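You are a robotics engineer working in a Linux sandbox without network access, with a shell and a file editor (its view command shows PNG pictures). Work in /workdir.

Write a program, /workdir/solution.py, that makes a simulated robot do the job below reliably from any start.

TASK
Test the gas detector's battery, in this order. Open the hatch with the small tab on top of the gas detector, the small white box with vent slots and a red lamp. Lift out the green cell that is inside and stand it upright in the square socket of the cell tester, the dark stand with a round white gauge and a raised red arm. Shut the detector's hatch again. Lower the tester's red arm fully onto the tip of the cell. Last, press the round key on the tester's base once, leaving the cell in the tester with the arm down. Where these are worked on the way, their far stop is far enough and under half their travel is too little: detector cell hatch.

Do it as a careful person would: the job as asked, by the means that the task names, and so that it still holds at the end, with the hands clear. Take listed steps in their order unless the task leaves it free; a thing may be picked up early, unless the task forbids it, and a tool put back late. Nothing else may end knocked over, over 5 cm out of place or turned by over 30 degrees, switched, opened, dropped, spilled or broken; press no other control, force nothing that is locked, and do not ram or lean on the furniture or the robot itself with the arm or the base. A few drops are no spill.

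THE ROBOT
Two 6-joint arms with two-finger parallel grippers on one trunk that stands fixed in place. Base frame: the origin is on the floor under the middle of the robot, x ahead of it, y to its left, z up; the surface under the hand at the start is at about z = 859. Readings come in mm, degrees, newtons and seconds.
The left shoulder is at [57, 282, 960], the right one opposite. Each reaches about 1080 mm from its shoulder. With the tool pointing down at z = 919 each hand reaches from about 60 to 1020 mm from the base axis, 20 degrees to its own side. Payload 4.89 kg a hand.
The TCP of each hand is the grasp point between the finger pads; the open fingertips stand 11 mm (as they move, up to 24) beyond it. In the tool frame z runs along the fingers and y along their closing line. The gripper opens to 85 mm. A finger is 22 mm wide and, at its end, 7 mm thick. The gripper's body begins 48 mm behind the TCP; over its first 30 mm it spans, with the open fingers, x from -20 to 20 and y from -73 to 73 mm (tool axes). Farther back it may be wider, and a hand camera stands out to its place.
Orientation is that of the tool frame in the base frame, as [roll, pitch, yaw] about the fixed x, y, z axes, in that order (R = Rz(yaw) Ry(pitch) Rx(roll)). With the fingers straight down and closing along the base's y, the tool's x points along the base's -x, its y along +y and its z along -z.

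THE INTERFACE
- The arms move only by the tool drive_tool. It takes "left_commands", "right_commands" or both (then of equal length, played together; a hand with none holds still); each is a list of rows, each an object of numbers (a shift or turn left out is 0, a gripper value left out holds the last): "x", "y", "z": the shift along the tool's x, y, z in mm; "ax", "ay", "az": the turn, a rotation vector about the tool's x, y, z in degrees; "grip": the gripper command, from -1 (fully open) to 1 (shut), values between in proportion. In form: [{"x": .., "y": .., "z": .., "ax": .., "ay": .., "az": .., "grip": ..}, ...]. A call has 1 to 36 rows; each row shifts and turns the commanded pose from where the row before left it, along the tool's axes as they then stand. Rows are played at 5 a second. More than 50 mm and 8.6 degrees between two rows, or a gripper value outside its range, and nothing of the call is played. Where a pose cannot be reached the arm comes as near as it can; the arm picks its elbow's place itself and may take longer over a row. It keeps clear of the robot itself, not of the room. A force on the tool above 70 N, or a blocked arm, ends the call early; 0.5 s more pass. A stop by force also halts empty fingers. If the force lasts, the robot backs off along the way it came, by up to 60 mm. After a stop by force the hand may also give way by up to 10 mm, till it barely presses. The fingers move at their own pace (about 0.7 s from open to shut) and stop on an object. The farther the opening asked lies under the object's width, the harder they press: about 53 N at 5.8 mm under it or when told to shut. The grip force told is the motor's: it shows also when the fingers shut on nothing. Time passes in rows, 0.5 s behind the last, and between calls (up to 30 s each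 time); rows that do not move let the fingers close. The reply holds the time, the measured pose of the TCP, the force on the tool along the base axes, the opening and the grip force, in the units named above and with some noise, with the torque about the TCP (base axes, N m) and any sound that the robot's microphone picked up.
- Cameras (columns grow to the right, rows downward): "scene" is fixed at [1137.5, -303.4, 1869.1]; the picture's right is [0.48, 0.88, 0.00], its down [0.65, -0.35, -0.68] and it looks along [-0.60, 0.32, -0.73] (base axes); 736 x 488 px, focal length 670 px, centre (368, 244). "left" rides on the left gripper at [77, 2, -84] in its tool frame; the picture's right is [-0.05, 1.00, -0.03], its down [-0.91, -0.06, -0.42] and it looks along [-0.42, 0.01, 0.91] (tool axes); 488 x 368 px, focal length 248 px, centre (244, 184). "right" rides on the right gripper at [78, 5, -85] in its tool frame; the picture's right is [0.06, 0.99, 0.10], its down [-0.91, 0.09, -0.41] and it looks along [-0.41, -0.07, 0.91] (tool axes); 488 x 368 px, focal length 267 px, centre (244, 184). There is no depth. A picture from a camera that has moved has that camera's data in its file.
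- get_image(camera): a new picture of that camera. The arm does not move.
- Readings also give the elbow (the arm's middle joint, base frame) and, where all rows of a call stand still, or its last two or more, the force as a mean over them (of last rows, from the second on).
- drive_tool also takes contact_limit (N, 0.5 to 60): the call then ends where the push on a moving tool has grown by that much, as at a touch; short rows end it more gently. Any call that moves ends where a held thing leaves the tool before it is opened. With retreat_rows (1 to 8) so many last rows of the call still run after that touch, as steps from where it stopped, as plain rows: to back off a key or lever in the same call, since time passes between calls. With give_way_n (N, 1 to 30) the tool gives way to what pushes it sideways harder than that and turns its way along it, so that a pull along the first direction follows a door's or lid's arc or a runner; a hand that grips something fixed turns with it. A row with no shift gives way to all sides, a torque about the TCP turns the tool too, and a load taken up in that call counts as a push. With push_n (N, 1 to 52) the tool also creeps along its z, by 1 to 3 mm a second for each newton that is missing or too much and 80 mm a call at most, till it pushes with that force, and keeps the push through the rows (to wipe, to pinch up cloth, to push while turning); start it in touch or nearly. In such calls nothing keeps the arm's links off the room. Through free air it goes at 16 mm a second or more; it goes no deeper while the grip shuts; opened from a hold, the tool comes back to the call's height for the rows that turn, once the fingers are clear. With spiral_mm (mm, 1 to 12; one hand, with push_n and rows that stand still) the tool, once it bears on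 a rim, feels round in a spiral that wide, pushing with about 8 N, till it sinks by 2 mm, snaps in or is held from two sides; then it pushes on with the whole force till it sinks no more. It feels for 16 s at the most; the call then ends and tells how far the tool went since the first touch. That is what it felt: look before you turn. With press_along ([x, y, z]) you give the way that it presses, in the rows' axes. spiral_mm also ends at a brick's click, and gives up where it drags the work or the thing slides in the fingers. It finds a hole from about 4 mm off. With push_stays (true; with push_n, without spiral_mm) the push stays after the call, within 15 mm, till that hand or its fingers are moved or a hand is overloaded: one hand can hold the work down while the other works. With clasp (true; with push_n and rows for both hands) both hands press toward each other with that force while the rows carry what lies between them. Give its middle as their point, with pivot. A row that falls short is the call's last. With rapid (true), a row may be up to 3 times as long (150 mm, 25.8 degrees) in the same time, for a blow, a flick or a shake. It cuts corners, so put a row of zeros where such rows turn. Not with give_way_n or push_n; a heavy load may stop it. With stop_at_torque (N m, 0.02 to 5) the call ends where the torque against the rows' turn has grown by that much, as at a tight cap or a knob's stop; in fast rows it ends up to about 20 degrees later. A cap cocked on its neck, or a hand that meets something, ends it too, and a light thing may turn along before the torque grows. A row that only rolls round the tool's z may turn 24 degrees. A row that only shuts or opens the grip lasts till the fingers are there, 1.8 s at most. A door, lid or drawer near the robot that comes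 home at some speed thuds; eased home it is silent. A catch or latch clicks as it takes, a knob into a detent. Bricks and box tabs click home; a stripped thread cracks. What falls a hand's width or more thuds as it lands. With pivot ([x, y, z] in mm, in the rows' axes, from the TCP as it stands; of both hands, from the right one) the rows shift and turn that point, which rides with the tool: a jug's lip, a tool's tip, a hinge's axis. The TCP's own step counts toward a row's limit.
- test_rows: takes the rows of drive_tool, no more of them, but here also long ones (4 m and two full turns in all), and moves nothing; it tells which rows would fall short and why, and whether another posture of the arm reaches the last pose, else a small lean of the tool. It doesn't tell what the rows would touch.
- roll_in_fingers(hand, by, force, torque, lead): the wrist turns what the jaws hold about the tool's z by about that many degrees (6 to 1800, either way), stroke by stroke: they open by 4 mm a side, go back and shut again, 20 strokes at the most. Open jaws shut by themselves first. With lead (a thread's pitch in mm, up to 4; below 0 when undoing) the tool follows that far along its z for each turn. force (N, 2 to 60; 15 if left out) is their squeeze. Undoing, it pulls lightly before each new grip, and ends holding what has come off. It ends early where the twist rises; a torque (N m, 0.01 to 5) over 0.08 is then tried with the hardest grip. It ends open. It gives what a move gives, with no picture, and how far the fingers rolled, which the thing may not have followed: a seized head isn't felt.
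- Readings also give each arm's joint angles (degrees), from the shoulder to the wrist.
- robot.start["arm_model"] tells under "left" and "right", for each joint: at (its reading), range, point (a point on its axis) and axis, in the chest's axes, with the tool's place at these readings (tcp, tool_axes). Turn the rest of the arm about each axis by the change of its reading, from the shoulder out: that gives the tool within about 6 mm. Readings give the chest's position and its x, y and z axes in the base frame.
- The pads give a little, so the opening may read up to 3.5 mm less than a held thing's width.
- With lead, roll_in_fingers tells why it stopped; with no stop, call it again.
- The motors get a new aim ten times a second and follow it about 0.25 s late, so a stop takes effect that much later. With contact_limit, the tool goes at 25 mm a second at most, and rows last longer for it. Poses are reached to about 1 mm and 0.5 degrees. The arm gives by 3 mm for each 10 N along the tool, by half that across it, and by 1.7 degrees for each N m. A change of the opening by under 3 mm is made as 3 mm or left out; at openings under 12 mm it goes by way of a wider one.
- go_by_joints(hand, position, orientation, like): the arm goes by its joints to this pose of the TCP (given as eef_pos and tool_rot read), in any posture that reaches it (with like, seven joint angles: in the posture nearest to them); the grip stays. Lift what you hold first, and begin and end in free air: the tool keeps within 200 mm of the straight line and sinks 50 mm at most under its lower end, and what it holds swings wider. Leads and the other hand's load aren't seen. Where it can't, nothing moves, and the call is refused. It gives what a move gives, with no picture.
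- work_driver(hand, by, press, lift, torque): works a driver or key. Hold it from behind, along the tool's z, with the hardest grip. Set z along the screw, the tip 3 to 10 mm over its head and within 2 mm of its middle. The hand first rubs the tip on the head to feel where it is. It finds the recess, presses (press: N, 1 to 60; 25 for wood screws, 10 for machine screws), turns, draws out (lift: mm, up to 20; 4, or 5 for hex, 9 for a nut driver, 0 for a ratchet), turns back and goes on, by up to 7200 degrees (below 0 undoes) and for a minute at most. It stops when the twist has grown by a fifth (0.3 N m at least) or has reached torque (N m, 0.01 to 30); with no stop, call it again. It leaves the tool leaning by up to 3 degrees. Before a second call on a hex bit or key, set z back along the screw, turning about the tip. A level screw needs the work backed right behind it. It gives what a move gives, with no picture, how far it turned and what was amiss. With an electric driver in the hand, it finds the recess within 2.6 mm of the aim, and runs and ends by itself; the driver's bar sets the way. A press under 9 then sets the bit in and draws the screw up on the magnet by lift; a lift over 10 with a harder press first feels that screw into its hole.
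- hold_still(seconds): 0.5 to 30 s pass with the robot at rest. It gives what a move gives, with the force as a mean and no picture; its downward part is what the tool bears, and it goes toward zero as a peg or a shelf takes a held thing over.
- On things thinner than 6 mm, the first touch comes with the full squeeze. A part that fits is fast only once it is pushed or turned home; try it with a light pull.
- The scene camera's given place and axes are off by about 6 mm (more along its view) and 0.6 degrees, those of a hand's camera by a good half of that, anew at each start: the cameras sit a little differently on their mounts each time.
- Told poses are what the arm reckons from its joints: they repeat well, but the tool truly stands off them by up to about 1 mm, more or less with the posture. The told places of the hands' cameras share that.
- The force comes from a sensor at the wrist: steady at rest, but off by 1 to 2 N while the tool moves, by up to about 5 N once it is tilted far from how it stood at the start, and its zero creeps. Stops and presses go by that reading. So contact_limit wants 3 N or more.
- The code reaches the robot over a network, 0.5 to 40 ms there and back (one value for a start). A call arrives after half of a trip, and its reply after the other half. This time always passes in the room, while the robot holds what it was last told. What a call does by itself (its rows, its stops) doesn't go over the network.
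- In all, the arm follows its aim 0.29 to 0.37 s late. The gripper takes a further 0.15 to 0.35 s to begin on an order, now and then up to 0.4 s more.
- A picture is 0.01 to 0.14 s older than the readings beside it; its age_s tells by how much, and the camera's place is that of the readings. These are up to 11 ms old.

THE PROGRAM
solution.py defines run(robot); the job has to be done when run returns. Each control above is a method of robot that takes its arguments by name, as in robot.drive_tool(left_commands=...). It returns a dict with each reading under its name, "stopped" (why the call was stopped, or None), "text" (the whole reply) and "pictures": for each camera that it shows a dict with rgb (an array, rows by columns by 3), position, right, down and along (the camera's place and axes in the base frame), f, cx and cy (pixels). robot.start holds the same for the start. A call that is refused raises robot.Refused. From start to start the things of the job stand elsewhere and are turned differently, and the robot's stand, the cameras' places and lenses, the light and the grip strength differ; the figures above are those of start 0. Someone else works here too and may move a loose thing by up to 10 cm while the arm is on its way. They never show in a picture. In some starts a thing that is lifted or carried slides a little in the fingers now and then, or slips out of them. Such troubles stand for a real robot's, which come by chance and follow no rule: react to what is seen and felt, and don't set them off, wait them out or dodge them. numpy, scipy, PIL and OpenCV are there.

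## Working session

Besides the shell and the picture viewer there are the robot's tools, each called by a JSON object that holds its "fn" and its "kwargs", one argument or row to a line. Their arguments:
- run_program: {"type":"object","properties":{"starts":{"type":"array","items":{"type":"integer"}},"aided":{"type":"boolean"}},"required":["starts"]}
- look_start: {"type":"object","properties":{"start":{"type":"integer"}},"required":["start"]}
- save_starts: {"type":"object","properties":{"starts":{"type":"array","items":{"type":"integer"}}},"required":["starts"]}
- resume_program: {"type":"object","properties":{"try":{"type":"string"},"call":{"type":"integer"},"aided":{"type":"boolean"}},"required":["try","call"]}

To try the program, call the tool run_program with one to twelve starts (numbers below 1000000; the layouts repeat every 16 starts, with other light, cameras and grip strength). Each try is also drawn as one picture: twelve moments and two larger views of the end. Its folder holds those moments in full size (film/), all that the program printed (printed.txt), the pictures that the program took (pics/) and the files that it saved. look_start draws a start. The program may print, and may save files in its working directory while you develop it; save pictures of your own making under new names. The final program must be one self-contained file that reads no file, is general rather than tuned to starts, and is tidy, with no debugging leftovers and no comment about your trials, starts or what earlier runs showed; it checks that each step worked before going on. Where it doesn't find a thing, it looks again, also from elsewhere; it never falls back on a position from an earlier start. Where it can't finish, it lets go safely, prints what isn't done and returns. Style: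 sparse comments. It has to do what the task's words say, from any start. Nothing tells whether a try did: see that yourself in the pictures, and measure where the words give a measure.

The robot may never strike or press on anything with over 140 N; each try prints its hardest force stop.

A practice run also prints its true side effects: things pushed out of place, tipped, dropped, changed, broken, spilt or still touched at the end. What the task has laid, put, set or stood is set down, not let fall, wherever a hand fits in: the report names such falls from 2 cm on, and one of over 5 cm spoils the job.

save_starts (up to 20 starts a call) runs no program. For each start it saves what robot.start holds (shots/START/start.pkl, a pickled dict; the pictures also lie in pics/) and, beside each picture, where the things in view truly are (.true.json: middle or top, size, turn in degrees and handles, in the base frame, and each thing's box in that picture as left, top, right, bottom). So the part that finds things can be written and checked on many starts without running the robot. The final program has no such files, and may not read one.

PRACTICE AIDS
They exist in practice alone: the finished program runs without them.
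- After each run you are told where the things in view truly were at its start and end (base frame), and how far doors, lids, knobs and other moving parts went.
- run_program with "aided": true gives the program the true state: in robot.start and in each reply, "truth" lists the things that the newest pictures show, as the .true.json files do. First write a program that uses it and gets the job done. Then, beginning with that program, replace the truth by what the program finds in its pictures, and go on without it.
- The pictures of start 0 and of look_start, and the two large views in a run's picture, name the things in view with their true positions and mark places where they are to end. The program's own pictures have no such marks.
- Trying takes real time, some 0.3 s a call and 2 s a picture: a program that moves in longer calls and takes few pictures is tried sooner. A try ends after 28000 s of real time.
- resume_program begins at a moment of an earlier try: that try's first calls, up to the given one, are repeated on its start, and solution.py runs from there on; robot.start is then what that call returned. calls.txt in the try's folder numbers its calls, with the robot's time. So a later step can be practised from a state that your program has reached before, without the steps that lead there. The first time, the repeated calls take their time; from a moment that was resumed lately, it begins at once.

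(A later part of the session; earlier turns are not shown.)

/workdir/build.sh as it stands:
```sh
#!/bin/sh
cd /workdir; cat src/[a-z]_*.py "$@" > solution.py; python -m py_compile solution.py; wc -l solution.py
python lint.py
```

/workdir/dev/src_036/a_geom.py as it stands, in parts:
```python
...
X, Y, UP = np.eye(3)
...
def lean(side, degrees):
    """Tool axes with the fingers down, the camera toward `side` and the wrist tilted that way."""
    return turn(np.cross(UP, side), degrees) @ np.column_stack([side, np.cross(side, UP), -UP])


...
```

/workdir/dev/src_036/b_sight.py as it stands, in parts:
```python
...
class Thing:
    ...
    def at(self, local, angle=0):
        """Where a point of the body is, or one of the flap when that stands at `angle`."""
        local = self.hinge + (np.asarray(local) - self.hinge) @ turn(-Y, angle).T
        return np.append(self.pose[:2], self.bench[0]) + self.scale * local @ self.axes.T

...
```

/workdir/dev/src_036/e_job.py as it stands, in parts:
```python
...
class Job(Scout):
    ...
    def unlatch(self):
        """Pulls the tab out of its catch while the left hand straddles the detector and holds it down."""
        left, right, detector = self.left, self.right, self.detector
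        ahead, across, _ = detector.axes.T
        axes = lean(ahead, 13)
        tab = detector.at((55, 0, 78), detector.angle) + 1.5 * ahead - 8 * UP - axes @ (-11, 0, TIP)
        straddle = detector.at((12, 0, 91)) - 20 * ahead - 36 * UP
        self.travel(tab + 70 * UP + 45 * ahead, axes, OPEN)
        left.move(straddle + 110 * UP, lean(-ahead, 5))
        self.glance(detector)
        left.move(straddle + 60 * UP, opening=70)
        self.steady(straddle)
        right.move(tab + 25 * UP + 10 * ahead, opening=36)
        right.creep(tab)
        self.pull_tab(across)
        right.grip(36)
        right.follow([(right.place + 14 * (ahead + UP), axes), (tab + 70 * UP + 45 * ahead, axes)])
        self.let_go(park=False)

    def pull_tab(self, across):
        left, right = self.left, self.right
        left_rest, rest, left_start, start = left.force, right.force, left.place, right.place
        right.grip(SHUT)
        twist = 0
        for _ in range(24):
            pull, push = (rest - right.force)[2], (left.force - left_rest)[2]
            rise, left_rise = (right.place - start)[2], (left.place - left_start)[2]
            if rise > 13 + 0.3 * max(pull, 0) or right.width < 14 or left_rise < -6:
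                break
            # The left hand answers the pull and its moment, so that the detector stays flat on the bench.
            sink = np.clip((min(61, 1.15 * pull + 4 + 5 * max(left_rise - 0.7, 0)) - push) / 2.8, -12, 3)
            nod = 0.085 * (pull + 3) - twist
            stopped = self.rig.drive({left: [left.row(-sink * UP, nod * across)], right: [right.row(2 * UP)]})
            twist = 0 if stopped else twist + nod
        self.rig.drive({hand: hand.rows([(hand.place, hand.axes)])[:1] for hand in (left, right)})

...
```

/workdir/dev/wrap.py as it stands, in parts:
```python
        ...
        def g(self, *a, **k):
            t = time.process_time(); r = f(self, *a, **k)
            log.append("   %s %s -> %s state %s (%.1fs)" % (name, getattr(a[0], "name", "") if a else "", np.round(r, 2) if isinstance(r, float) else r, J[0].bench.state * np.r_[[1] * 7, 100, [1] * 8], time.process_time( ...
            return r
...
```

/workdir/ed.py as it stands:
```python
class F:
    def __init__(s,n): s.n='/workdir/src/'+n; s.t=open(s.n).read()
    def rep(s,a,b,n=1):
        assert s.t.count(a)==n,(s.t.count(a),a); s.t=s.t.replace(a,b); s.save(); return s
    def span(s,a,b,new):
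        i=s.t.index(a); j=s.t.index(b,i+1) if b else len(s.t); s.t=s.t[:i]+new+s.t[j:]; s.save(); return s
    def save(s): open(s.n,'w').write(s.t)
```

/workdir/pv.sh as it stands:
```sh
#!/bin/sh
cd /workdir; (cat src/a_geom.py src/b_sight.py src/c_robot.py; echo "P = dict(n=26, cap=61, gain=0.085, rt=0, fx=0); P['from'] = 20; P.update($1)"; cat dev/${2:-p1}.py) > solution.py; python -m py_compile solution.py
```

{"fn": "resume_program", "kwargs": {
  "try": "040_start236",
  "call": 36
}}

```text
start 236: the program ran to its end; ended at 76 s after 20 calls; force stops 0; side effects: detector is still touched; picture: runs/041_start236/film.png
truly, at the start (base frame, mm): detector cell hatch middle [436.0, 82.0, 949.0], turned to -0.0 degrees (shut 0.0, open 130.0); tester bay top [427.0, -71.0, 890.0], turned -83.0 degrees; tester contact arm middle [422.0, -31.0, 963.0], turned to 115.4 degrees (shut 0.0, open 120.0); cell test key middle [432.0, -118.0, 894.0], slid to -0.0 (shut 0.0, open 3.0); detector test key middle [450.0, 139.0, 961.0], slid to -0.0 (shut 0.0, open 3.0); cell tester middle [453.0, -86.0, 923.0], turned -83.0 degrees; gas detector middle [445.0, 118.0, 917.0], turned -104.0 degrees; door key card middle [534.0, -411.0, 878.0], turned -93.0 degrees; door key card middle [597.0, -414.0, 878.0], turned -89.0 degrees; door key card middle [659.0, -416.0, 878.0], turned -91.0 degrees; charger contact bar middle [827.0, -171.0, 944.0], turned to -0.0 degrees (shut 0.0, open 110.0); cleaned stamp middle [546.0, 84.0, 910.0], turned -95.0 degrees; changeover card middle [565.0, -20.0, 877.0], turned -87.0 degrees; wrapped lavender soap middle [593.0, -515.0, 901.0], turned -89.0 degrees; card write key middle [785.0, -422.0, 914.0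], slid to -0.0 (shut 0.0, open 3.0); wrapped lavender soap middle [535.0, -514.0, 884.0], turned -90.0 degrees
truly, at the end (base frame, mm): detector cell hatch middle [436.0, 77.0, 980.0], turned to 58.4 degrees (shut 0.0, open 130.0); rechargeable cell middle [436.0, 79.0, 935.0], turned 76.0 degrees; tester bay top [427.0, -71.0, 890.0], turned -83.0 degrees; tester contact arm middle [422.0, -31.0, 963.0], turned to 115.4 degrees (shut 0.0, open 120.0); cell test key middle [432.0, -118.0, 894.0], slid to -0.0 (shut 0.0, open 3.0); gas detector middle [444.0, 107.0, 921.0], turned -104.0 degrees; detector test key middle [449.0, 129.0, 964.0], slid to -0.0 (shut 0.0, open 3.0); cleaned stamp middle [546.0, 84.0, 910.0], turned -95.0 degrees; cell tester middle [453.0, -86.0, 923.0], turned -83.0 degrees; changeover card middle [565.0, -20.0, 877.0], turned -87.0 degrees; ink pad middle [633.0, 169.0, 883.0], turned -88.0 degrees; shampoo drawer middle [473.0, -5.0, 720.0], slid to 0.0 (shut 0.0, open 354.0); soaps drawer middle [463.0, -5.0, 502.0], slid to 0.0 (shut 0.0, open 354.0)
truly, parts that move: detector cell hatch turns from 0 (shut) to 130 (open) degrees: -0 at the start, -0 to 58.4 on the way, 58.4 at the end; tester contact arm turns from 0 (shut) to 120 (open) degrees: 115.4 at the start, 115.4 to 115.4 on the way, 115.4 at the end; cell test key slides from 0 (shut) to 3 (open) mm: -0 at the start, -0 to -0 on the way, -0 at the end; detector test key slides from 0 (shut) to 3 (open) mm: -0 at the start, -0 to -0 on the way, -0 at the end; charger contact bar turns from 0 (shut) to 110 (open) degrees: -0 at the start, -0 to -0 on the way, -0 at the end; card write key slides from 0 (shut) to 3 (open) mm: -0 at the start, -0 to -0 on the way,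 -0 at the end; shampoo drawer slides from 0 (shut) to 354 (open) mm: 0 at the start, 0 to 0 on the way, 0 at the end; soaps drawer slides from 0 (shut) to 354 (open) mm: 0 at the start, 0 to 0 on the way, 0 at the end
7 pull 26 rise 5.1 | push 34 lrise 1.3 LM -0.85 RM -0.45 Fx 1 w 50.0 
8 pull 27 rise 6.9 | push 38 lrise 1.7 LM -0.80 RM -0.49 Fx -1 w 50.0 
9 pull 30 rise 7.6 | push 45 lrise 1.9 LM -0.97 RM -0.14 Fx -2 w 50.0 
10 pull 32 rise 8.8 | push 42 lrise 2.5 LM -1.63 RM -0.23 Fx 1 w 50.0 
11 pull 35 rise 8.8 | push 49 lrise 2.4 LM -1.23 RM -0.49 Fx -1 w 50.0 
12 pull 42 rise 10.1 | push 52 lrise 2.8 LM -1.82 RM -0.44 Fx -2 w 50.0 
13 pull 43 rise 9.5 | push 58 lrise 2.5 LM -1.82 RM -0.38 Fx -2 w 50.0 
14 pull 47 rise 10.5 | push 62 lrise 2.8 LM -1.85 RM -0.60 Fx -3 w 50.4 
15 pull 46 rise 12.6 | push 61 lrise 3.5 LM -1.86 RM -0.67 Fx -1 w 50.8 
16 pull 48 rise 13.7 | push 62 lrise 3.8 LM -1.97 RM -0.72 Fx -1 w 50.8 
17 pull 49 rise 16.0 | push 63 lrise 4.5 LM -2.02 RM -0.65 Fx -3 w 51.2 
18 pull 30 rise 44.7 | push 50 lrise 1.6 LM 0.73 RM -0.08 Fx -31 w 50.8
```

```bash
cd /workdir && ./pv.sh "gain=0.17"
```

```text
(no output)
```

{"fn": "resume_program", "kwargs": {
  "try": "040_start236",
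  "call": 36
}}

```text
start 236: the program ran to its end; ended at 75 s after 20 calls; force stops 0; side effects: detector is still touched; detector hatch is still touched; picture: runs/042_start236/film.png
truly, at the start (base frame, mm): detector cell hatch middle [436.0, 82.0, 949.0], turned to -0.0 degrees (shut 0.0, open 130.0); tester bay top [427.0, -71.0, 890.0], turned -83.0 degrees; tester contact arm middle [422.0, -31.0, 963.0], turned to 115.4 degrees (shut 0.0, open 120.0); cell test key middle [432.0, -118.0, 894.0], slid to -0.0 (shut 0.0, open 3.0); detector test key middle [450.0, 139.0, 961.0], slid to -0.0 (shut 0.0, open 3.0); cell tester middle [453.0, -86.0, 923.0], turned -83.0 degrees; gas detector middle [445.0, 118.0, 917.0], turned -104.0 degrees; door key card middle [534.0, -411.0, 878.0], turned -93.0 degrees; door key card middle [597.0, -414.0, 878.0], turned -89.0 degrees; door key card middle [659.0, -416.0, 878.0], turned -91.0 degrees; charger contact bar middle [827.0, -171.0, 944.0], turned to -0.0 degrees (shut 0.0, open 110.0); cleaned stamp middle [546.0, 84.0, 910.0], turned -95.0 degrees; changeover card middle [565.0, -20.0, 877.0], turned -87.0 degrees; wrapped lavender soap middle [593.0, -515.0, 901.0], turned -89.0 degrees; card write key middle [785.0, -422.0, 914.0], slid to -0.0 (shut 0.0, open 3.0); wrapped lavender soap middle [535.0, -514.0, 884.0], turned -90.0 degrees
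truly, at the end (base frame, mm): detector cell hatch middle [436.0, 79.0, 960.0], turned to 0.0 degrees (shut 0.0, open 130.0); tester bay top [427.0, -71.0, 890.0], turned -83.0 degrees; tester contact arm middle [422.0, -31.0, 963.0], turned to 115.4 degrees (shut 0.0, open 120.0); cell test key middle [432.0, -118.0, 894.0], slid to -0.0 (shut 0.0, open 3.0); gas detector middle [445.0, 111.0, 924.0], turned -105.0 degrees; detector test key middle [452.0, 137.0, 964.0], slid to -0.0 (shut 0.0, open 3.0); cleaned stamp middle [546.0, 84.0, 910.0], turned -95.0 degrees; cell tester middle [453.0, -86.0, 923.0], turned -83.0 degrees; changeover card middle [565.0, -20.0, 877.0], turned -87.0 degrees; ink pad middle [633.0, 169.0, 883.0], turned -88.0 degrees; shampoo drawer middle [473.0, -5.0, 720.0], slid to 0.0 (shut 0.0, open 354.0); soaps drawer middle [463.0, -5.0, 502.0], slid to 0.0 (shut 0.0, open 354.0)
truly, parts that move: detector cell hatch turns from 0 (shut) to 130 (open) degrees: -0 at the start, -0 to 0.3 on the way, 0 at the end; tester contact arm turns from 0 (shut) to 120 (open) degrees: 115.4 at the start, 115.4 to 115.4 on the way, 115.4 at the end; cell test key slides from 0 (shut) to 3 (open) mm: -0 at the start, -0 to -0 on the way, -0 at the end; detector test key slides from 0 (shut) to 3 (open) mm: -0 at the start, -0 to -0 on the way, -0 at the end; charger contact bar turns from 0 (shut) to 110 (open) degrees: -0 at the start, -0 to -0 on the way, -0 at the end; card write key slides from 0 (shut) to 3 (open) mm: -0 at the start, -0 to -0 on the way, -0 at the end; shampoo drawer slides from 0 (shut) to 354 (open) mm: 0 at the start, 0 to 0 on the way, 0 at the end; soaps drawer slides from 0 (shut) to 354 (open) mm: 0 at the start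, 0 to 0 on the way, 0 at the end
7 pull 27 rise 5.4 | push 32 lrise 1.4 LM -1.19 RM -0.37 Fx -0 w 50.0 
8 pull 30 rise 5.3 | push 37 lrise 1.2 LM -1.42 RM -0.38 Fx 0 w 50.0 
9 pull 33 rise 5.9 | push 41 lrise 1.5 LM -1.41 RM -0.49 Fx -0 w 50.0 
10 pull 35 rise 6.2 | push 48 lrise 1.5 LM -1.53 RM -0.58 Fx 2 w 50.0 
11 pull 37 rise 7.8 | push 49 lrise 2.1 LM -1.67 RM -0.44 Fx 2 w 50.0 
12 pull 39 rise 9.1 | push 54 lrise 2.5 LM -1.44 RM -0.56 Fx 2 w 50.4 
13 pull 42 rise 9.5 | push 58 lrise 2.6 LM -1.73 RM -0.59 Fx 0 w 50.4 
14 pull 46 rise 10.7 | push 60 lrise 3.1 LM -1.94 RM -0.48 Fx -2 w 50.4 
15 pull 47 rise 11.1 | push 60 lrise 3.2 LM -2.07 RM -0.58 Fx 0 w 50.8 
16 pull 46 rise 14.2 | push 62 lrise 4.1 LM -2.01 RM -0.63 Fx -0 w 50.8 
17 pull 48 rise 15.4 | push 62 lrise 4.5 LM -2.11 RM -0.67 Fx -3 w 51.2 
stopped in row 1 (left hand): the arm was blocked (arm near the other 
18 pull 6 rise 16.3 | push 4 lrise 5.1 LM -0.29 RM 0.12 Fx 2 w 51.2
```

```bash
cd /workdir && ./pv.sh "gain=0.115, fx=0.6"
```

```text
(no output)
```

{"fn": "resume_program", "kwargs": {
  "try": "040_start236",
  "call": 36
}}

```text
start 236: the program ran to its end; ended at 80 s after 25 calls; force stops 0; side effects: detector was pushed out of place; detector is still touched; detector hatch is still touched; picture: runs/043_start236/film.png
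truly, at the start (base frame, mm): detector cell hatch middle [436.0, 82.0, 949.0], turned to -0.0 degrees (shut 0.0, open 130.0); tester bay top [427.0, -71.0, 890.0], turned -83.0 degrees; tester contact arm middle [422.0, -31.0, 963.0], turned to 115.4 degrees (shut 0.0, open 120.0); cell test key middle [432.0, -118.0, 894.0], slid to -0.0 (shut 0.0, open 3.0); detector test key middle [450.0, 139.0, 961.0], slid to -0.0 (shut 0.0, open 3.0); cell tester middle [453.0, -86.0, 923.0], turned -83.0 degrees; gas detector middle [445.0, 118.0, 917.0], turned -104.0 degrees; door key card middle [534.0, -411.0, 878.0], turned -93.0 degrees; door key card middle [597.0, -414.0, 878.0], turned -89.0 degrees; door key card middle [659.0, -416.0, 878.0], turned -91.0 degrees; charger contact bar middle [827.0, -171.0, 944.0], turned to -0.0 degrees (shut 0.0, open 110.0); cleaned stamp middle [546.0, 84.0, 910.0], turned -95.0 degrees; changeover card middle [565.0, -20.0, 877.0], turned -87.0 degrees; wrapped lavender soap middle [593.0, -515.0, 901.0], turned -89.0 degrees; card write key middle [785.0, -422.0, 914.0], slid to -0.0 (shut 0.0, open 3.0); wrapped lavender soap middle [535.0, -514.0, 884.0], turned -90.0 degrees
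truly, at the end (base frame, mm): detector cell hatch middle [435.0, 75.0, 970.0], turned to 0.0 degrees (shut 0.0, open 130.0); tester bay top [427.0, -71.0, 890.0], turned -83.0 degrees; tester contact arm middle [422.0, -31.0, 963.0], turned to 115.4 degrees (shut 0.0, open 120.0); cell test key middle [432.0, -118.0, 894.0], slid to -0.0 (shut 0.0, open 3.0); gas detector middle [443.0, 102.0, 930.0], turned -105.0 degrees; detector test key middle [451.0, 132.0, 967.0], slid to -0.0 (shut 0.0, open 3.0); cleaned stamp middle [546.0, 84.0, 910.0], turned -95.0 degrees; cell tester middle [453.0, -86.0, 923.0], turned -83.0 degrees; changeover card middle [565.0, -20.0, 877.0], turned -87.0 degrees; ink pad middle [633.0, 169.0, 883.0], turned -88.0 degrees; shampoo drawer middle [473.0, -5.0, 720.0], slid to 0.0 (shut 0.0, open 354.0)
truly, parts that move: detector cell hatch turns from 0 (shut) to 130 (open) degrees: -0 at the start, -0 to 0.3 on the way, 0 at the end; tester contact arm turns from 0 (shut) to 120 (open) degrees: 115.4 at the start, 115.4 to 115.4 on the way, 115.4 at the end; cell test key slides from 0 (shut) to 3 (open) mm: -0 at the start, -0 to -0 on the way, -0 at the end; detector test key slides from 0 (shut) to 3 (open) mm: -0 at the start, -0 to -0 on the way, -0 at the end; charger contact bar turns from 0 (shut) to 110 (open) degrees: -0 at the start, -0 to -0 on the way, -0 at the end; card write key slides from 0 (shut) to 3 (open) mm: -0 at the start, -0 to -0 on the way, -0 at the end; shampoo drawer slides from 0 (shut) to 354 (open) mm: 0 at the start, 0 to 0 on the way, 0 at the end; soaps drawer slides from 0 (shut) to 354 (open) mm: 0 at the start, 0 to 0 on the way, 0 at the end
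7 pull 26 rise 5.7 | push 33 lrise 1.5 LM -0.83 RM -0.37 Fx -3 w 50.0 
8 pull 26 rise 6.8 | push 37 lrise 1.8 LM -0.61 RM -0.43 Fx -4 w 50.0 
9 pull 27 rise 8.2 | push 41 lrise 2.3 LM -0.89 RM -0.07 Fx -2 w 50.0 
10 pull 33 rise 9.0 | push 45 lrise 2.6 LM -1.39 RM -0.14 Fx -4 w 50.0 
11 pull 37 rise 9.0 | push 46 lrise 2.5 LM -1.36 RM -0.37 Fx -7 w 50.0 
12 pull 41 rise 9.1 | push 55 lrise 2.5 LM -1.30 RM -0.39 Fx -9 w 50.0 
13 pull 44 rise 9.1 | push 60 lrise 2.3 LM -1.61 RM -0.43 Fx -8 w 50.0 
14 pull 47 rise 10.1 | push 60 lrise 2.6 LM -1.64 RM -0.51 Fx -10 w 50.0 
15 pull 44 rise 13.0 | push 63 lrise 3.6 LM -1.29 RM -0.45 Fx -10 w 50.8 
16 pull 46 rise 13.9 | push 61 lrise 3.9 LM -1.66 RM -0.40 Fx -12 w 50.8 
17 pull 49 rise 15.3 | push 62 lrise 4.2 LM -1.65 RM -0.52 Fx -14 w 50.8 
18 pull 49 rise 17.5 | push 64 lrise 5.1 LM -1.78 RM -0.42 Fx -13 w 51.2 
19 pull 48 rise 19.8 | push 63 lrise 5.9 LM -1.64 RM -0.44 Fx -14 w 51.2 
20 pull 48 rise 22.3 | push 61 lrise 6.3 LM -1.52 RM -0.41 Fx -16 w 51.6 
21 pull 51 rise 23.2 | push 63 lrise 6.6 LM -1.64 RM -0.50 Fx -18 w 51.6 
22 pull 48 rise 26.4 | push 62 lrise 7.8 LM -1.59 RM -0.36 Fx -18 w 51.6 
23 pull 49 rise 27.9 | push 64 lrise 8.2 LM -1.40 RM -0.44 Fx -19 w 52.0
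```

```bash
cd /workdir && cat > catch.py <<'EOF'
import glob, re, numpy as np
seen = {}
for f in sorted(glob.glob("runs/*/log.txt")):
    s = f.split("start")[1].split("/")[0]
    rows = []
    for l in open(f):
        if "pull_tab" in l and " L p" in l:
            m = re.findall(r"p\[([^\]]*)\] F\[([^\]]*)\] w([\d.]+) g([\d.-]+)", l)
            if len(m) == 2:
                v = [[*map(float, (a + "," + b + "," + c + "," + d).split(","))] for a, b, c, d in m]
                rows.append(v)
        elif rows and "pull_tab" not in l: break
    if rows:
        r = np.array(rows); i = r[:, 1, 5].argmin()
        seen[s] = (-r[i, 1, 5], r[i, 1, 2] - r[0, 1, 2], r[i, 0, 2] - r[0, 0, 2], r[-1, 0, 2] - r[0, 0, 2], r[0, 0, 7], r[0, 0, 6], len(r), f.split("/")[1])
for s, v in sorted(seen.items(), key=lambda kv: -kv[1][0])[:22]: print("pull %.0f rise %.1f lrise %.1f lend %.1f grip %.0f w %.1f n %d %s" % v)
print(len(seen), np.percentile([v[0] for v in seen.values()], [0, 10, 25, 50, 75, 90]), np.percentile([v[4] for v in seen.values()], [0, 10, 50, 90, 100]))
EOF
python catch.py
```

```text
pull 49 rise 23.4 lrise 6.4 lend 7.9 grip 44 w 50.4 n 25 040_start236
pull 45 rise 11.6 lrise 2.7 lend -1.8 grip 42 w 48.7 n 17 035_start15
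pull 34 rise 19.4 lrise 0.9 lend 0.5 grip 93 w 55.2 n 18 029_start135
pull 26 rise 2.1 lrise 0.9 lend 0.1 grip 72 w 53.6 n 12 035_start18503
pull 23 rise 3.9 lrise 1.1 lend -0.3 grip 53 w 52.8 n 13 033_start4327
pull 19 rise 7.8 lrise 2.4 lend 1.9 grip 48 w 53.6 n 10 023_start131
pull 18 rise 12.2 lrise -0.4 lend -0.4 grip 40 w 48.8 n 12 026_start201
pull 17 rise 10.9 lrise 0.1 lend 0.2 grip 68 w 53.5 n 13 038_start83206
pull 16 rise 1.1 lrise 0.1 lend 0.2 grip 48 w 50.2 n 9 023_start130
pull 16 rise 8.8 lrise 0.0 lend 0.1 grip 56 w 49.1 n 13 030_start205
pull 14 rise 16.2 lrise -0.3 lend -0.3 grip 85 w 51.3 n 12 038_start31250
pull 13 rise 14.5 lrise -0.2 lend 0.2 grip 56 w 54.7 n 11 023_start132
pull 13 rise 13.6 lrise -0.2 lend 0.2 grip 49 w 48.5 n 11 023_start141
pull 13 rise 14.1 lrise -0.2 lend -0.4 grip 90 w 49.6 n 11 030_start200
pull 13 rise 0.6 lrise 0.2 lend -0.2 grip 53 w 54.9 n 11 038_start48
pull 12 rise 1.3 lrise 0.1 lend -0.3 grip 40 w 50.9 n 10 033_start901122
pull 12 rise 1.3 lrise 0.3 lend -0.4 grip 39 w 56.0 n 10 029_start203
pull 11 rise 1.1 lrise 0.0 lend -0.5 grip 93 w 50.3 n 11 023_start133
pull 10 rise 4.3 lrise 0.9 lend 0.7 grip 22 w 53.7 n 9 023_start134
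pull 10 rise 13.6 lrise -0.1 lend 0.0 grip 39 w 53.5 n 11 023_start129
pull 9 rise 0.6 lrise 0.1 lend 0.1 grip 45 w 49.2 n 9 023_start136
pull 9 rise 13.1 lrise 0.1 lend 0.1 grip 44 w 49.9 n 10 023_start140
28 [ 4.4    6.87   9.15  12.6   17.525 28.75 ] [21.3  35.12 48.4  86.52 93.3 ]
```

```bash
cd /workdir && cp -r src dev/src_039 && python - <<'EOF'
from ed import F
F('e_job.py').rep("detector.at((12, 0, 91)) - 20 * ahead - 36 * UP", "detector.at((12, 0, 91)) - 15 * ahead - 36 * UP").rep("lean(-ahead, 5))", "lean(-ahead, 8))").rep("nod = 0.085 *", "nod = 0.11 *")
EOF
diff dev/src_039/e_job.py src/e_job.py; ./build.sh dev/wrap.py
cat > pl.py <<'EOF'
import sys, re, glob, numpy as np
for f in sorted(glob.glob("runs/%s*/log.txt" % sys.argv[1])):
    print(f); r0 = None; out = []
    for l in open(f):
        if "pull_tab" in l and " L p" in l:
            m = re.findall(r"p\[([^\]]*)\] F\[([^\]]*)\] w([\d.]+) g([\d.-]+)", l)
            v = np.array([[*map(float, (a + "," + b + "," + c + "," + d).split(","))] for a, b, c, d in m])
            if r0 is None: r0 = v; out.append("\n grip %.0f:" % v[0, 7])
            note = l.split("|")[1].split(" E[")[0].strip()[:60]
            out.append("%.0f/%.0f(%.0f/%.1f w%.1f)%s" % (-v[1, 5], v[1, 2] - r0[1, 2], v[0, 5], v[0, 2] - r0[0, 2], v[0, 6], note and " " + note))
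        elif "pull_tab" not in l: r0 = None
    print(" ".join(out))
EOF
```

```text
119c119
<         straddle = detector.at((12, 0, 91)) - 20 * ahead - 36 * UP
---
>         straddle = detector.at((12, 0, 91)) - 15 * ahead - 36 * UP
121c121
<         left.move(straddle + 110 * UP, lean(-ahead, 5))
---
>         left.move(straddle + 110 * UP, lean(-ahead, 8))
144c144
<             nod = 0.085 * (pull + 3) - twist
---
>             nod = 0.11 * (pull + 3) - twist
1183 solution.py
unused globals {'sys'}
unused methods [] unread attrs set()
long []
```

{"fn": "run_program", "kwargs": {
  "starts": [236,15],
  "aided": true
}}

```text
start 236: the program ran to its end; ended at 266 s after 220 calls; force stops 0; side effects: none; picture: runs/044_start236/film.png
truly, at the start (base frame, mm): detector cell hatch middle [436.0, 82.0, 949.0], turned to -0.0 degrees (shut 0.0, open 130.0); tester bay top [427.0, -71.0, 890.0], turned -83.0 degrees; tester contact arm middle [422.0, -31.0, 963.0], turned to 115.4 degrees (shut 0.0, open 120.0); cell test key middle [432.0, -118.0, 894.0], slid to -0.0 (shut 0.0, open 3.0); detector test key middle [450.0, 139.0, 961.0], slid to -0.0 (shut 0.0, open 3.0); cell tester middle [453.0, -86.0, 923.0], turned -83.0 degrees; gas detector middle [445.0, 118.0, 917.0], turned -104.0 degrees; door key card middle [534.0, -411.0, 878.0], turned -93.0 degrees; door key card middle [597.0, -414.0, 878.0], turned -89.0 degrees; door key card middle [659.0, -416.0, 878.0], turned -91.0 degrees; charger contact bar middle [827.0, -171.0, 944.0], turned to -0.0 degrees (shut 0.0, open 110.0); cleaned stamp middle [546.0, 84.0, 910.0], turned -95.0 degrees; changeover card middle [565.0, -20.0, 877.0], turned -87.0 degrees;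 wrapped lavender soap middle [593.0, -515.0, 901.0], turned -89.0 degrees; card write key middle [785.0, -422.0, 914.0], slid to -0.0 (shut 0.0, open 3.0); wrapped lavender soap middle [535.0, -514.0, 884.0], turned -90.0 degrees
truly, at the end (base frame, mm): detector cell hatch middle [434.0, 74.0, 949.0], turned to -0.0 degrees (shut 0.0, open 130.0); rechargeable cell middle [425.0, -72.0, 915.0], turned 19.0 degrees; tester bay top [426.0, -71.0, 890.0], turned -83.0 degrees; tester contact arm middle [425.0, -65.0, 941.0], turned to -0.0 degrees (shut 0.0, open 120.0); cell test key middle [432.0, -119.0, 894.0], slid to -0.0 (shut 0.0, open 3.0); cell tester middle [453.0, -86.0, 923.0], turned -83.0 degrees; detector test key middle [448.0, 131.0, 961.0], slid to -0.0 (shut 0.0, open 3.0); gas detector middle [443.0, 110.0, 917.0], turned -104.0 degrees; changeover card middle [565.0, -20.0, 877.0], turned -87.0 degrees; cleaned stamp middle [546.0, 84.0, 910.0], turned -95.0 degrees; ink pad middle [633.0, 169.0, 883.0], turned -88.0 degrees; door key card middle [534.0, -411.0, 878.0], turned -93.0 degrees; door key card middle [597.0, -414.0, 878.0], turned -89.0 degrees
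truly, parts that move: detector cell hatch turns from 0 (shut) to 130 (open) degrees: -0 at the start, -0 to 130 on the way, -0 at the end; tester contact arm turns from 0 (shut) to 120 (open) degrees: 115.4 at the start, -0 to 115.5 on the way, -0 at the end; cell test key slides from 0 (shut) to 3 (open) mm: -0 at the start, -0 to 2.9 on the way, -0 at the end; detector test key slides from 0 (shut) to 3 (open) mm: -0 at the start, -0 to -0 on the way, -0 at the end; charger contact bar turns from 0 (shut) to 110 (open) degrees: -0 at the start, -0 to -0 on the way, -0 at the end; card write key slides from 0 (shut) to 3 (open) mm: -0 at the start, -0 to -0 on the way, -0 at the end; shampoo drawer slides from 0 (shut) to 354 (open) mm: 0 at the start, 0 to 0 on the way, 0 at the end; soaps drawer slides from 0 (shut) to 354 (open) mm: 0 at the start, 0 to 0 on the way, 0 at the end
The cell has been tested.

start 15: the program ran to its end; ended at 264 s after 215 calls; force stops 0; side effects: none; picture: runs/044_start15/film.png
truly, at the start (base frame, mm): detector cell hatch middle [436.0, 124.0, 944.0], turned to -0.0 degrees (shut 0.0, open 130.0); tester bay top [474.0, -30.0, 887.0], turned -79.0 degrees; tester contact arm middle [466.0, 7.0, 958.0], turned to 111.8 degrees (shut 0.0, open 120.0); cell test key middle [483.0, -76.0, 891.0], slid to -0.0 (shut 0.0, open 3.0); detector test key middle [451.0, 179.0, 956.0], slid to -0.0 (shut 0.0, open 3.0); cell tester middle [500.0, -43.0, 919.0], turned -79.0 degrees; door key card middle [579.0, -347.0, 875.0], turned -89.0 degrees; gas detector middle [446.0, 159.0, 913.0], turned -105.0 degrees; door key card middle [640.0, -346.0, 875.0], turned -85.0 degrees; ink pad middle [642.0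, 205.0, 879.0], turned -85.0 degrees; cleaned stamp middle [562.0, 121.0, 906.0], turned -92.0 degrees; door key card middle [701.0, -344.0, 875.0], turned -87.0 degrees; changeover card middle [586.0, 24.0, 874.0], turned -84.0 degrees; wrapped lavender soap middle [585.0, -444.0, 882.0], turned -87.0 degrees; wrapped lavender soap middle [642.0, -442.0, 882.0], turned -85.0 degrees; guest shower gel bottle middle [587.0, -502.0, 915.0], turned -88.0 degrees
truly, at the end (base frame, mm): detector cell hatch middle [435.0, 119.0, 944.0], turned to -0.0 degrees (shut 0.0, open 130.0); rechargeable cell middle [474.0, -31.0, 911.0], turned 23.0 degrees; tester bay top [474.0, -30.0, 887.0], turned -79.0 degrees; tester contact arm middle [472.0, -25.0, 937.0], turned to -0.0 degrees (shut 0.0, open 120.0); cell test key middle [483.0, -76.0, 891.0], slid to -0.0 (shut 0.0, open 3.0); cell tester middle [500.0, -43.0, 919.0], turned -79.0 degrees; detector test key middle [449.0, 174.0, 956.0], slid to -0.0 (shut 0.0, open 3.0); changeover card middle [586.0, 24.0, 874.0], turned -84.0 degrees; gas detector middle [444.0, 154.0, 913.0], turned -105.0 degrees; cleaned stamp middle [562.0, 121.0, 906.0], turned -92.0 degrees; shampoo drawer middle [496.0, 32.0, 720.0], slid to 0.0 (shut 0.0, open 346.0); ink pad middle [642.0, 205.0, 879.0], turned -85.0 degrees; door key card middle [579.0, -347.0, 875.0], turned -89.0 degrees; door key card middle [640.0, -346.0, 875.0], turned -85.0 degrees; charger contact bar middle [850.0, -103.0, 940.0], turned to -0.0 degrees (shut 0.0, open 110.0)
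truly, parts that move: detector cell hatch turns from 0 (shut) to 130 (open) degrees: -0 at the start, -0 to 130 on the way, -0 at the end; tester contact arm turns from 0 (shut) to 120 (open) degrees: 111.8 at the start, -0 to 111.9 on the way, -0 at the end; cell test key slides from 0 (shut) to 3 (open) mm: -0 at the start, -0 to 2.8 on the way, -0 at the end; detector test key slides from 0 (shut) to 3 (open) mm: -0 at the start, -0 to -0 on the way, -0 at the end; charger contact bar turns from 0 (shut) to 110 (open) degrees: -0 at the start, -0 to -0 on the way, -0 at the end; card write key slides from 0 (shut) to 3 (open) mm: -0 at the start, -0 to -0 on the way, -0 at the end; soaps drawer slides from 0 (shut) to 346 (open) mm: 0 at the start, 0 to 0 on the way, 0 at the end; shampoo drawer slides from 0 (shut) to 346 (open) mm: 0 at the start, 0 to 0 on the way, 0 at the end
The cell has been tested.
```

```bash
cd /workdir && python pl.py 044; python pl.py 035_start15
```

```text
runs/044_start15/log.txt

 grip 41: 2/0(4/0.0 w49.6) 6/1(12/0.0 w50.1) 13/2(11/0.9 w50.1) 18/2(16/0.8 w49.6) 20/3(26/0.6 w49.6) 24/4(28/0.9 w49.6) 25/5(33/1.1 w49.6) 28/6(36/1.3 w49.6) 30/8(39/1.6 w49.6) 31/9(46/1.8 w49.6) 33/10(47/2.0 w49.6) 33/12(50/2.4 w49.6) 36/12(52/2.5 w50.1) 39/13(54/2.8 w49.6) 42/13(62/2.9 w50.1) 45/14(61/3.2 w50.1) 8/35(39/-2.3 w50.1) -1/35(0/-2.4 w50.1)
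runs/044_start236/log.txt

 grip 44: 7/0(6/0.0 w50.4) 12/0(11/0.0 w50.4) 16/0(21/0.0 w50.4) 20/0(27/-0.1 w50.4) 23/1(27/0.0 w50.4) 26/2(34/0.1 w50.4) 28/2(39/0.2 w50.4) 29/4(37/0.5 w50.4) 29/6(41/1.0 w50.4) 30/8(45/1.6 w50.4) 32/9(45/1.9 w50.4) 36/9(50/2.0 w50.4) 37/10(55/2.3 w50.4) 40/12(60/2.4 w50.4) 41/12(59/2.7 w50.4) 44/13(63/2.8 w50.4) 48/14(66/2.8 w50.4) 48/15(64/3.3 w50.8) 18/36(50/-1.9 w50.8) -2/36(1/-2.4 w51.2)
runs/035_start15/log.txt

 grip 42: 2/0(5/0.0 w48.7) 6/0(10/0.2 w48.7) 11/1(11/0.5 w48.7) 18/2(22/0.7 w48.7) 20/3(22/1.0 w48.7) 24/4(31/1.0 w48.4) 26/5(34/1.1 w48.7) 26/7(35/1.6 w48.7) 30/8(41/1.8 w48.7) 33/8(45/1.8 w48.7) 35/9(49/1.9 w48.7) 38/10(52/2.3 w48.7) 41/10(55/2.4 w48.7) 44/11(60/2.5 w48.7) 45/12(63/2.7 w49.3) 6/33(50/-1.7 w49.3) 0/33(1/-1.8 w49.3)
```

{"fn": "run_program", "kwargs": {
  "starts": [134,135,201,203,141,131],
  "aided": true
}}

```text
start 134: the program ran to its end; ended at 247 s after 199 calls; force stops 0; side effects: none; picture: runs/045_start134/film.png
truly, at the start (base frame, mm): detector cell hatch middle [613.0, 93.0, 933.0], turned to -0.0 degrees (shut 0.0, open 130.0); tester bay top [623.0, -63.0, 870.0], turned -92.0 degrees; tester contact arm middle [624.0, -18.0, 947.0], turned to 120.0 degrees (shut 0.0, open 120.0); cell test key middle [621.0, -114.0, 874.0], slid to -0.0 (shut 0.0, open 3.0); detector test key middle [633.0, 153.0, 946.0], slid to -0.0 (shut 0.0, open 3.0); cell tester middle [648.0, -83.0, 905.0], turned -92.0 degrees; gas detector middle [626.0, 131.0, 899.0], turned -109.0 degrees; changeover card middle [766.0, -38.0, 856.0], turned -90.0 degrees; cleaned stamp middle [749.0, 71.0, 891.0], turned -98.0 degrees; door key card middle [717.0, -442.0, 857.0], turned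 -95.0 degrees
truly, at the end (base frame, mm): detector cell hatch middle [610.0, 91.0, 933.0], turned to -0.0 degrees (shut 0.0, open 130.0); rechargeable cell middle [622.0, -63.0, 896.0], turned 11.0 degrees; tester bay top [623.0, -63.0, 870.0], turned -92.0 degrees; tester contact arm middle [623.0, -56.0, 925.0], turned to -0.0 degrees (shut 0.0, open 120.0); cell test key middle [621.0, -114.0, 874.0], slid to -0.0 (shut 0.0, open 3.0); cell tester middle [648.0, -83.0, 905.0], turned -92.0 degrees; detector test key middle [631.0, 150.0, 946.0], slid to -0.0 (shut 0.0, open 3.0); gas detector middle [624.0, 129.0, 899.0], turned -109.0 degrees; changeover card middle [766.0, -38.0, 856.0], turned -90.0 degrees; cleaned stamp middle [749.0, 71.0, 891.0], turned -98.0 degrees; ink pad middle [847.0, 155.0, 862.0], turned -91.0 degrees
truly, parts that move: detector cell hatch turns from 0 (shut) to 130 (open) degrees: -0 at the start, -0 to 130 on the way, -0 at the end; tester contact arm turns from 0 (shut) to 120 (open) degrees: 120 at the start, -0 to 120 on the way, -0 at the end; cell test key slides from 0 (shut) to 3 (open) mm: -0 at the start, -0 to 3.1 on the way, -0 at the end; detector test key slides from 0 (shut) to 3 (open) mm: -0 at the start, -0 to -0 on the way, -0 at the end; charger contact bar turns from 0 (shut) to 110 (open) degrees: -0 at the start, -0 to -0 on the way, -0 at the end
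The cell has been tested.

start 135: the program ran to its end; ended at 277 s after 256 calls; force stops 0; side effects: none; picture: runs/045_start135/film.png
truly, at the start (base frame, mm): detector cell hatch middle [779.0, 101.0, 1051.0], turned to -0.0 degrees (shut 0.0, open 130.0); tester bay top [756.0, -61.0, 988.0], turned -100.0 degrees; tester contact arm middle [764.0, -17.0, 1065.0], turned to 120.0 degrees (shut 0.0, open 120.0); cell test key middle [747.0, -113.0, 992.0], slid to -0.0 (shut 0.0, open 3.0); cell tester middle [779.0, -85.0, 1023.0], turned -100.0 degrees; detector test key middle [786.0, 164.0, 1065.0], slid to -0.0 (shut 0.0, open 3.0)
truly, at the end (base frame, mm): detector cell hatch middle [776.0, 93.0, 1051.0], turned to -0.0 degrees (shut 0.0, open 130.0); rechargeable cell middle [757.0, -62.0, 1014.0], turned 2.0 degrees; tester bay top [756.0, -61.0, 988.0], turned -100.0 degrees; tester contact arm middle [757.0, -55.0, 1043.0], turned to -0.0 degrees (shut 0.0, open 120.0); cell test key middle [747.0, -113.0, 992.0], slid to -0.0 (shut 0.0, open 3.0); cell tester middle [779.0, -85.0, 1023.0], turned -100.0 degrees; detector test key middle [784.0, 156.0, 1065.0], slid to -0.0 (shut 0.0, open 3.0); gas detector middle [781.0, 133.0, 1017.0], turned -96.0 degrees; changeover card middle [904.0, -35.0, 974.0], turned -91.0 degrees; cleaned stamp middle [890.0, 75.0, 1009.0], turned -99.0 degrees; ink pad middle [994.0, 157.0, 979.0], turned -92.0 degrees; shampoo drawer middle [802.0, -13.0, 802.0], slid to 0.0 (shut 0.0, open 399.0)
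truly, parts that move: detector cell hatch turns from 0 (shut) to 130 (open) degrees: -0 at the start, -0 to 130 on the way, -0 at the end; tester contact arm turns from 0 (shut) to 120 (open) degrees: 120 at the start, -0 to 120 on the way, -0 at the end; cell test key slides from 0 (shut) to 3 (open) mm: -0 at the start, -0 to 3.1 on the way, -0 at the end; detector test key slides from 0 (shut) to 3 (open) mm: -0 at the start, -0 to -0 on the way, -0 at the end; shampoo drawer slides from 0 (shut) to 399 (open) mm: 0 at the start, 0 to 0 on the way, 0 at the end; shower gel drawer slides from 0 (shut) to 399 (open) mm: 0 at the start, 0 to 0 on the way, 0 at the end
The cell has been tested.

start 201: the program ran to its end; ended at 243 s after 202 calls; force stops 0; side effects: none; picture: runs/045_start201/film.png
truly, at the start (base frame, mm): detector cell hatch middle [483.0, 42.0, 846.0], turned to -0.0 degrees (shut 0.0, open 130.0); tester bay top [494.0, -107.0, 789.0], turned -102.0 degrees; tester contact arm middle [502.0, -68.0, 859.0], turned to 120.0 degrees (shut 0.0, open 120.0); cell test key middle [484.0, -153.0, 793.0], slid to -0.0 (shut 0.0, open 3.0); detector test key middle [476.0, 99.0, 858.0], slid to -0.0 (shut 0.0, open 3.0); cell tester middle [513.0, -130.0, 821.0], turned -102.0 degrees; door key card middle [578.0, -435.0, 777.0], turned -93.0 degrees; gas detector middle [478.0, 78.0, 816.0], turned -82.0 degrees; door key card middle [638.0, -437.0, 777.0], turned -89.0 degrees; door key card middle [705.0, -440.0, 777.0], turned -91.0 degrees; wrapped lavender soap middle [576.0, -531.0, 784.0], turned -91.0 degrees; cleaned stamp middle [592.0, 32.0, 808.0], turned -96.0 degrees; changeover card middle [611.0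, -66.0, 777.0], turned -88.0 degrees; wrapped lavender soap middle [635.0, -533.0, 784.0], turned -89.0 degrees; ink pad middle [682.0, 110.0, 782.0], turned -89.0 degrees; guest shower gel bottle middle [573.0, -589.0, 816.0], turned -92.0 degrees
truly, at the end (base frame, mm): detector cell hatch middle [483.0, 40.0, 846.0], turned to -0.0 degrees (shut 0.0, open 130.0); rechargeable cell middle [494.0, -108.0, 813.0], turned -1.0 degrees; tester bay top [494.0, -107.0, 789.0], turned -103.0 degrees; tester contact arm middle [496.0, -101.0, 839.0], turned to -0.0 degrees (shut 0.0, open 120.0); cell test key middle [484.0, -153.0, 793.0], slid to -0.0 (shut 0.0, open 3.0); cell tester middle [514.0, -130.0, 821.0], turned -103.0 degrees; detector test key middle [475.0, 97.0, 858.0], slid to -0.0 (shut 0.0, open 3.0); gas detector middle [478.0, 76.0, 816.0], turned -82.0 degrees; changeover card middle [611.0, -66.0, 777.0], turned -88.0 degrees; cleaned stamp middle [592.0, 32.0, 808.0], turned -96.0 degrees; ink pad middle [682.0, 110.0, 782.0], turned -89.0 degrees; door key card middle [578.0, -435.0, 777.0], turned -93.0 degrees; door key card middle [638.0, -437.0, 777.0], turned -89.0 degrees
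truly, parts that move: detector cell hatch turns from 0 (shut) to 130 (open) degrees: -0 at the start, -0 to 130 on the way, -0 at the end; tester contact arm turns from 0 (shut) to 120 (open) degrees: 120 at the start, -0 to 120 on the way, -0 at the end; cell test key slides from 0 (shut) to 3 (open) mm: -0 at the start, -0 to 2.8 on the way, -0 at the end; detector test key slides from 0 (shut) to 3 (open) mm: -0 at the start, -0 to -0 on the way, -0 at the end; charger contact bar turns from 0 (shut) to 110 (open) degrees: -0 at the start, -0 to -0 on the way, -0 at the end; card write key slides from 0 (shut) to 3 (open) mm: -0 at the start, -0 to -0 on the way, -0 at the end; shampoo drawer slides from 0 (shut) to 365 (open) mm: 0 at the start, 0 to 0 on the way, 0 at the end; soaps drawer slides from 0 (shut) to 365 (open) mm: 0 at the start, 0 to 0 on the way, 0 at the end
The cell has been tested.

start 203: the program ran to its end; ended at 253 s after 202 calls; force stops 0; side effects: none; picture: runs/045_start203/film.png
truly, at the start (base frame, mm): detector cell hatch middle [458.0, 98.0, 968.0], turned to -0.0 degrees (shut 0.0, open 130.0); tester bay top [469.0, -72.0, 902.0], turned -95.0 degrees; tester contact arm middle [473.0, -26.0, 983.0], turned to 120.0 degrees (shut 0.0, open 120.0); cell test key middle [464.0, -126.0, 907.0], slid to -0.0 (shut 0.0, open 3.0); detector test key middle [466.0, 163.0, 982.0], slid to -0.0 (shut 0.0, open 3.0); cell tester middle [495.0, -95.0, 939.0], turned -95.0 degrees; gas detector middle [463.0, 140.0, 933.0], turned -97.0 degrees; changeover card middle [611.0, -29.0, 888.0], turned -83.0 degrees; cleaned stamp middle [582.0, 82.0, 924.0], turned -91.0 degrees; ink pad middle [677.0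, 180.0, 894.0], turned -84.0 degrees; door key card middle [605.0, -455.0, 888.0], turned -89.0 degrees; door key card middle [675.0, -453.0, 888.0], turned -85.0 degrees; door key card middle [749.0, -450.0, 888.0], turned -87.0 degrees
truly, at the end (base frame, mm): detector cell hatch middle [457.0, 95.0, 968.0], turned to -0.0 degrees (shut 0.0, open 130.0); rechargeable cell middle [469.0, -73.0, 930.0], turned 7.0 degrees; tester bay top [469.0, -72.0, 903.0], turned -95.0 degrees; tester contact arm middle [470.0, -66.0, 960.0], turned to -0.0 degrees (shut 0.0, open 120.0); cell test key middle [464.0, -126.0, 907.0], slid to -0.0 (shut 0.0, open 3.0); cell tester middle [495.0, -95.0, 939.0], turned -95.0 degrees; detector test key middle [465.0, 160.0, 982.0], slid to -0.0 (shut 0.0, open 3.0); gas detector middle [462.0, 137.0, 933.0], turned -97.0 degrees; changeover card middle [611.0, -29.0, 888.0], turned -83.0 degrees; cleaned stamp middle [582.0, 82.0, 924.0], turned -91.0 degrees; ink pad middle [677.0, 180.0, 894.0], turned -84.0 degrees
truly, parts that move: detector cell hatch turns from 0 (shut) to 130 (open) degrees: -0 at the start, -0 to 130 on the way, -0 at the end; tester contact arm turns from 0 (shut) to 120 (open) degrees: 120 at the start, -0 to 120 on the way, -0 at the end; cell test key slides from 0 (shut) to 3 (open) mm: -0 at the start, -0 to 3.2 on the way, -0 at the end; detector test key slides from 0 (shut) to 3 (open) mm: -0 at the start, -0 to -0 on the way, -0 at the end
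The cell has been tested.

start 141: the program ran to its end; ended at 312 s after 245 calls; force stops 0; side effects: none; picture: runs/045_start141/film.png
truly, at the start (base frame, mm): detector cell hatch middle [363.0, 131.0, 861.0], turned to -0.0 degrees (shut 0.0, open 130.0); rechargeable cell middle [365.0, 139.0, 843.0], turned 75.0 degrees; tester bay top [381.0, 0.0, 805.0], turned -82.0 degrees; tester contact arm middle [376.0, 39.0, 874.0], turned to 115.8 degrees (shut 0.0, open 120.0); cell test key middle [387.0, -45.0, 808.0], slid to -0.0 (shut 0.0, open 3.0); charger contact bar middle [759.0, -91.0, 857.0], turned to -0.0 degrees (shut 0.0, open 110.0); detector test key middle [378.0, 185.0, 873.0], slid to -0.0 (shut 0.0, open 3.0); cell charger middle [762.0, -91.0, 810.0], turned -87.0 degrees; ink pad middle [555.0, 216.0, 798.0], turned -85.0 degrees; cell charger plug middle [903.0, -58.0, 956.0], turned -87.0 degrees; cell tester middle [407.0, -14.0, 836.0], turned -82.0 degrees; changeover card middle [498.0, 37.0, 792.0], turned -84.0 degrees; gas detector middle [373.0, 165.0, 831.0], turned -105.0 degrees; cleaned stamp middle [475.0, 132.0, 823.0], turned -92.0 degrees; cell charger cord middle [869.0, -70.0, 835.0]; key card coder middle [771.0, -275.0, 808.0], turned -87.0 degrees
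truly, at the end (base frame, mm): detector cell hatch middle [362.0, 128.0, 861.0], turned to -0.0 degrees (shut 0.0, open 130.0); rechargeable cell middle [398.0, 18.0, 828.0], turned 33.0 degrees; tester bay top [399.0, 18.0, 805.0], turned -85.0 degrees; tester contact arm middle [399.0, 24.0, 854.0], turned to -0.0 degrees (shut 0.0, open 120.0); cell test key middle [404.0, -28.0, 808.0], slid to -0.0 (shut 0.0, open 3.0); cell tester middle [425.0, 3.0, 836.0], turned -85.0 degrees; detector test key middle [376.0, 183.0, 873.0], slid to -0.0 (shut 0.0, open 3.0); gas detector middle [371.0, 163.0, 831.0], turned -105.0 degrees; changeover card middle [500.0, 37.0, 792.0], turned -85.0 degrees; cleaned stamp middle [475.0, 132.0, 823.0], turned -92.0 degrees; ink pad middle [555.0, 216.0, 798.0], turned -85.0 degrees; door key card middle [489.0, -330.0, 792.0], turned -89.0 degrees; door key card middle [549.0, -329.0, 792.0], turned -86.0 degrees; charger contact bar middle [759.0, -91.0, 857.0], turned to -0.0 degrees (shut 0.0, open 110.0); cotton guest napkin middle [651.0, 783.0, 802.0], its own corners [[785.0, 626.0, 801.0], [769.0, 940.0, 803.0], [527.0, 936.0, 802.0], [542.0, 622.0, 802.0]], 100% lying open; door key card middle [610.0, -328.0, 792.0], turned -88.0 degrees
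truly, parts that move: detector cell hatch turns from 0 (shut) to 130 (open) degrees: -0 at the start, -0 to 130 on the way, -0 at the end; tester contact arm turns from 0 (shut) to 120 (open) degrees: 115.8 at the start, -0 to 116.1 on the way, -0 at the end; cell test key slides from 0 (shut) to 3 (open) mm: -0 at the start, -0 to 2.8 on the way, -0 at the end; charger contact bar turns from 0 (shut) to 110 (open) degrees: -0 at the start, -0 to -0 on the way, -0 at the end; detector test key slides from 0 (shut) to 3 (open) mm: -0 at the start, -0 to -0 on the way, -0 at the end; card write key slides from 0 (shut) to 3 (open) mm: -0 at the start, -0 to -0 on the way, -0 at the end
The cell has been tested.

start 131: the program ran to its end; ended at 247 s after 202 calls; force stops 0; side effects: none; picture: runs/045_start131/film.png
truly, at the start (base frame, mm): detector cell hatch middle [438.0, -17.0, 911.0], turned to -0.0 degrees (shut 0.0, open 130.0); tester bay top [430.0, -179.0, 847.0], turned -78.0 degrees; tester contact arm middle [421.0, -136.0, 926.0], turned to 116.5 degrees (shut 0.0, open 120.0); cell test key middle [441.0, -230.0, 851.0], slid to -0.0 (shut 0.0, open 3.0); detector test key middle [439.0, 47.0, 924.0], slid to -0.0 (shut 0.0, open 3.0); gas detector middle [439.0, 24.0, 876.0], turned -90.0 degrees; cleaned stamp middle [562.0, -27.0, 868.0], turned -99.0 degrees; ink pad middle [668.0, 55.0, 838.0], turned -92.0 degrees; door key card middle [582.0, -554.0, 833.0], turned -93.0 degrees; door key card middle [655.0, -561.0, 833.0], turned -95.0 degrees; door key card middle [514.0, -547.0, 833.0], turned -97.0 degrees; charger contact bar middle [864.0, -318.0, 906.0], turned to -0.0 degrees (shut 0.0, open 110.0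); card write key middle [801.0, -580.0, 873.0], slid to -0.0 (shut 0.0, open 3.0); cell tester middle [461.0, -193.0, 882.0], turned -78.0 degrees; key card coder middle [852.0, -526.0, 851.0], turned -94.0 degrees; cell charger middle [867.0, -318.0, 853.0], turned -94.0 degrees
truly, at the end (base frame, mm): detector cell hatch middle [437.0, -19.0, 911.0], turned to -0.0 degrees (shut 0.0, open 130.0); rechargeable cell middle [430.0, -178.0, 874.0], turned 33.0 degrees; tester bay top [430.0, -179.0, 847.0], turned -78.0 degrees; tester contact arm middle [429.0, -173.0, 903.0], turned to -0.0 degrees (shut 0.0, open 120.0); cell test key middle [441.0, -230.0, 851.0], slid to -0.0 (shut 0.0, open 3.0); cell tester middle [461.0, -193.0, 882.0], turned -78.0 degrees; detector test key middle [437.0, 44.0, 924.0], slid to -0.0 (shut 0.0, open 3.0); changeover card middle [576.0, -137.0, 833.0], turned -91.0 degrees; gas detector middle [437.0, 21.0, 876.0], turned -90.0 degrees; cleaned stamp middle [562.0, -27.0, 868.0], turned -99.0 degrees; door key card middle [514.0, -547.0, 833.0], turned -97.0 degrees; ink pad middle [668.0, 55.0, 838.0], turned -92.0 degrees; door key card middle [582.0, -554.0, 833.0], turned -93.0 degrees
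truly, parts that move: detector cell hatch turns from 0 (shut) to 130 (open) degrees: -0 at the start, -0 to 130 on the way, -0 at the end; tester contact arm turns from 0 (shut) to 120 (open) degrees: 116.5 at the start, -0 to 116.5 on the way, -0 at the end; cell test key slides from 0 (shut) to 3 (open) mm: -0 at the start, -0 to 3.1 on the way, -0 at the end; detector test key slides from 0 (shut) to 3 (open) mm: -0 at the start, -0 to -0 on the way, -0 at the end; charger contact bar turns from 0 (shut) to 110 (open) degrees: -0 at the start, -0 to -0 on the way, -0 at the end; card write key slides from 0 (shut) to 3 (open) mm: -0 at the start, -0 to -0 on the way, -0 at the end; flat number dial turns from 0 (shut) to 180 (open) degrees: 60 at the start, 60 to 60 on the way, 60 at the end
The cell has been tested.
```

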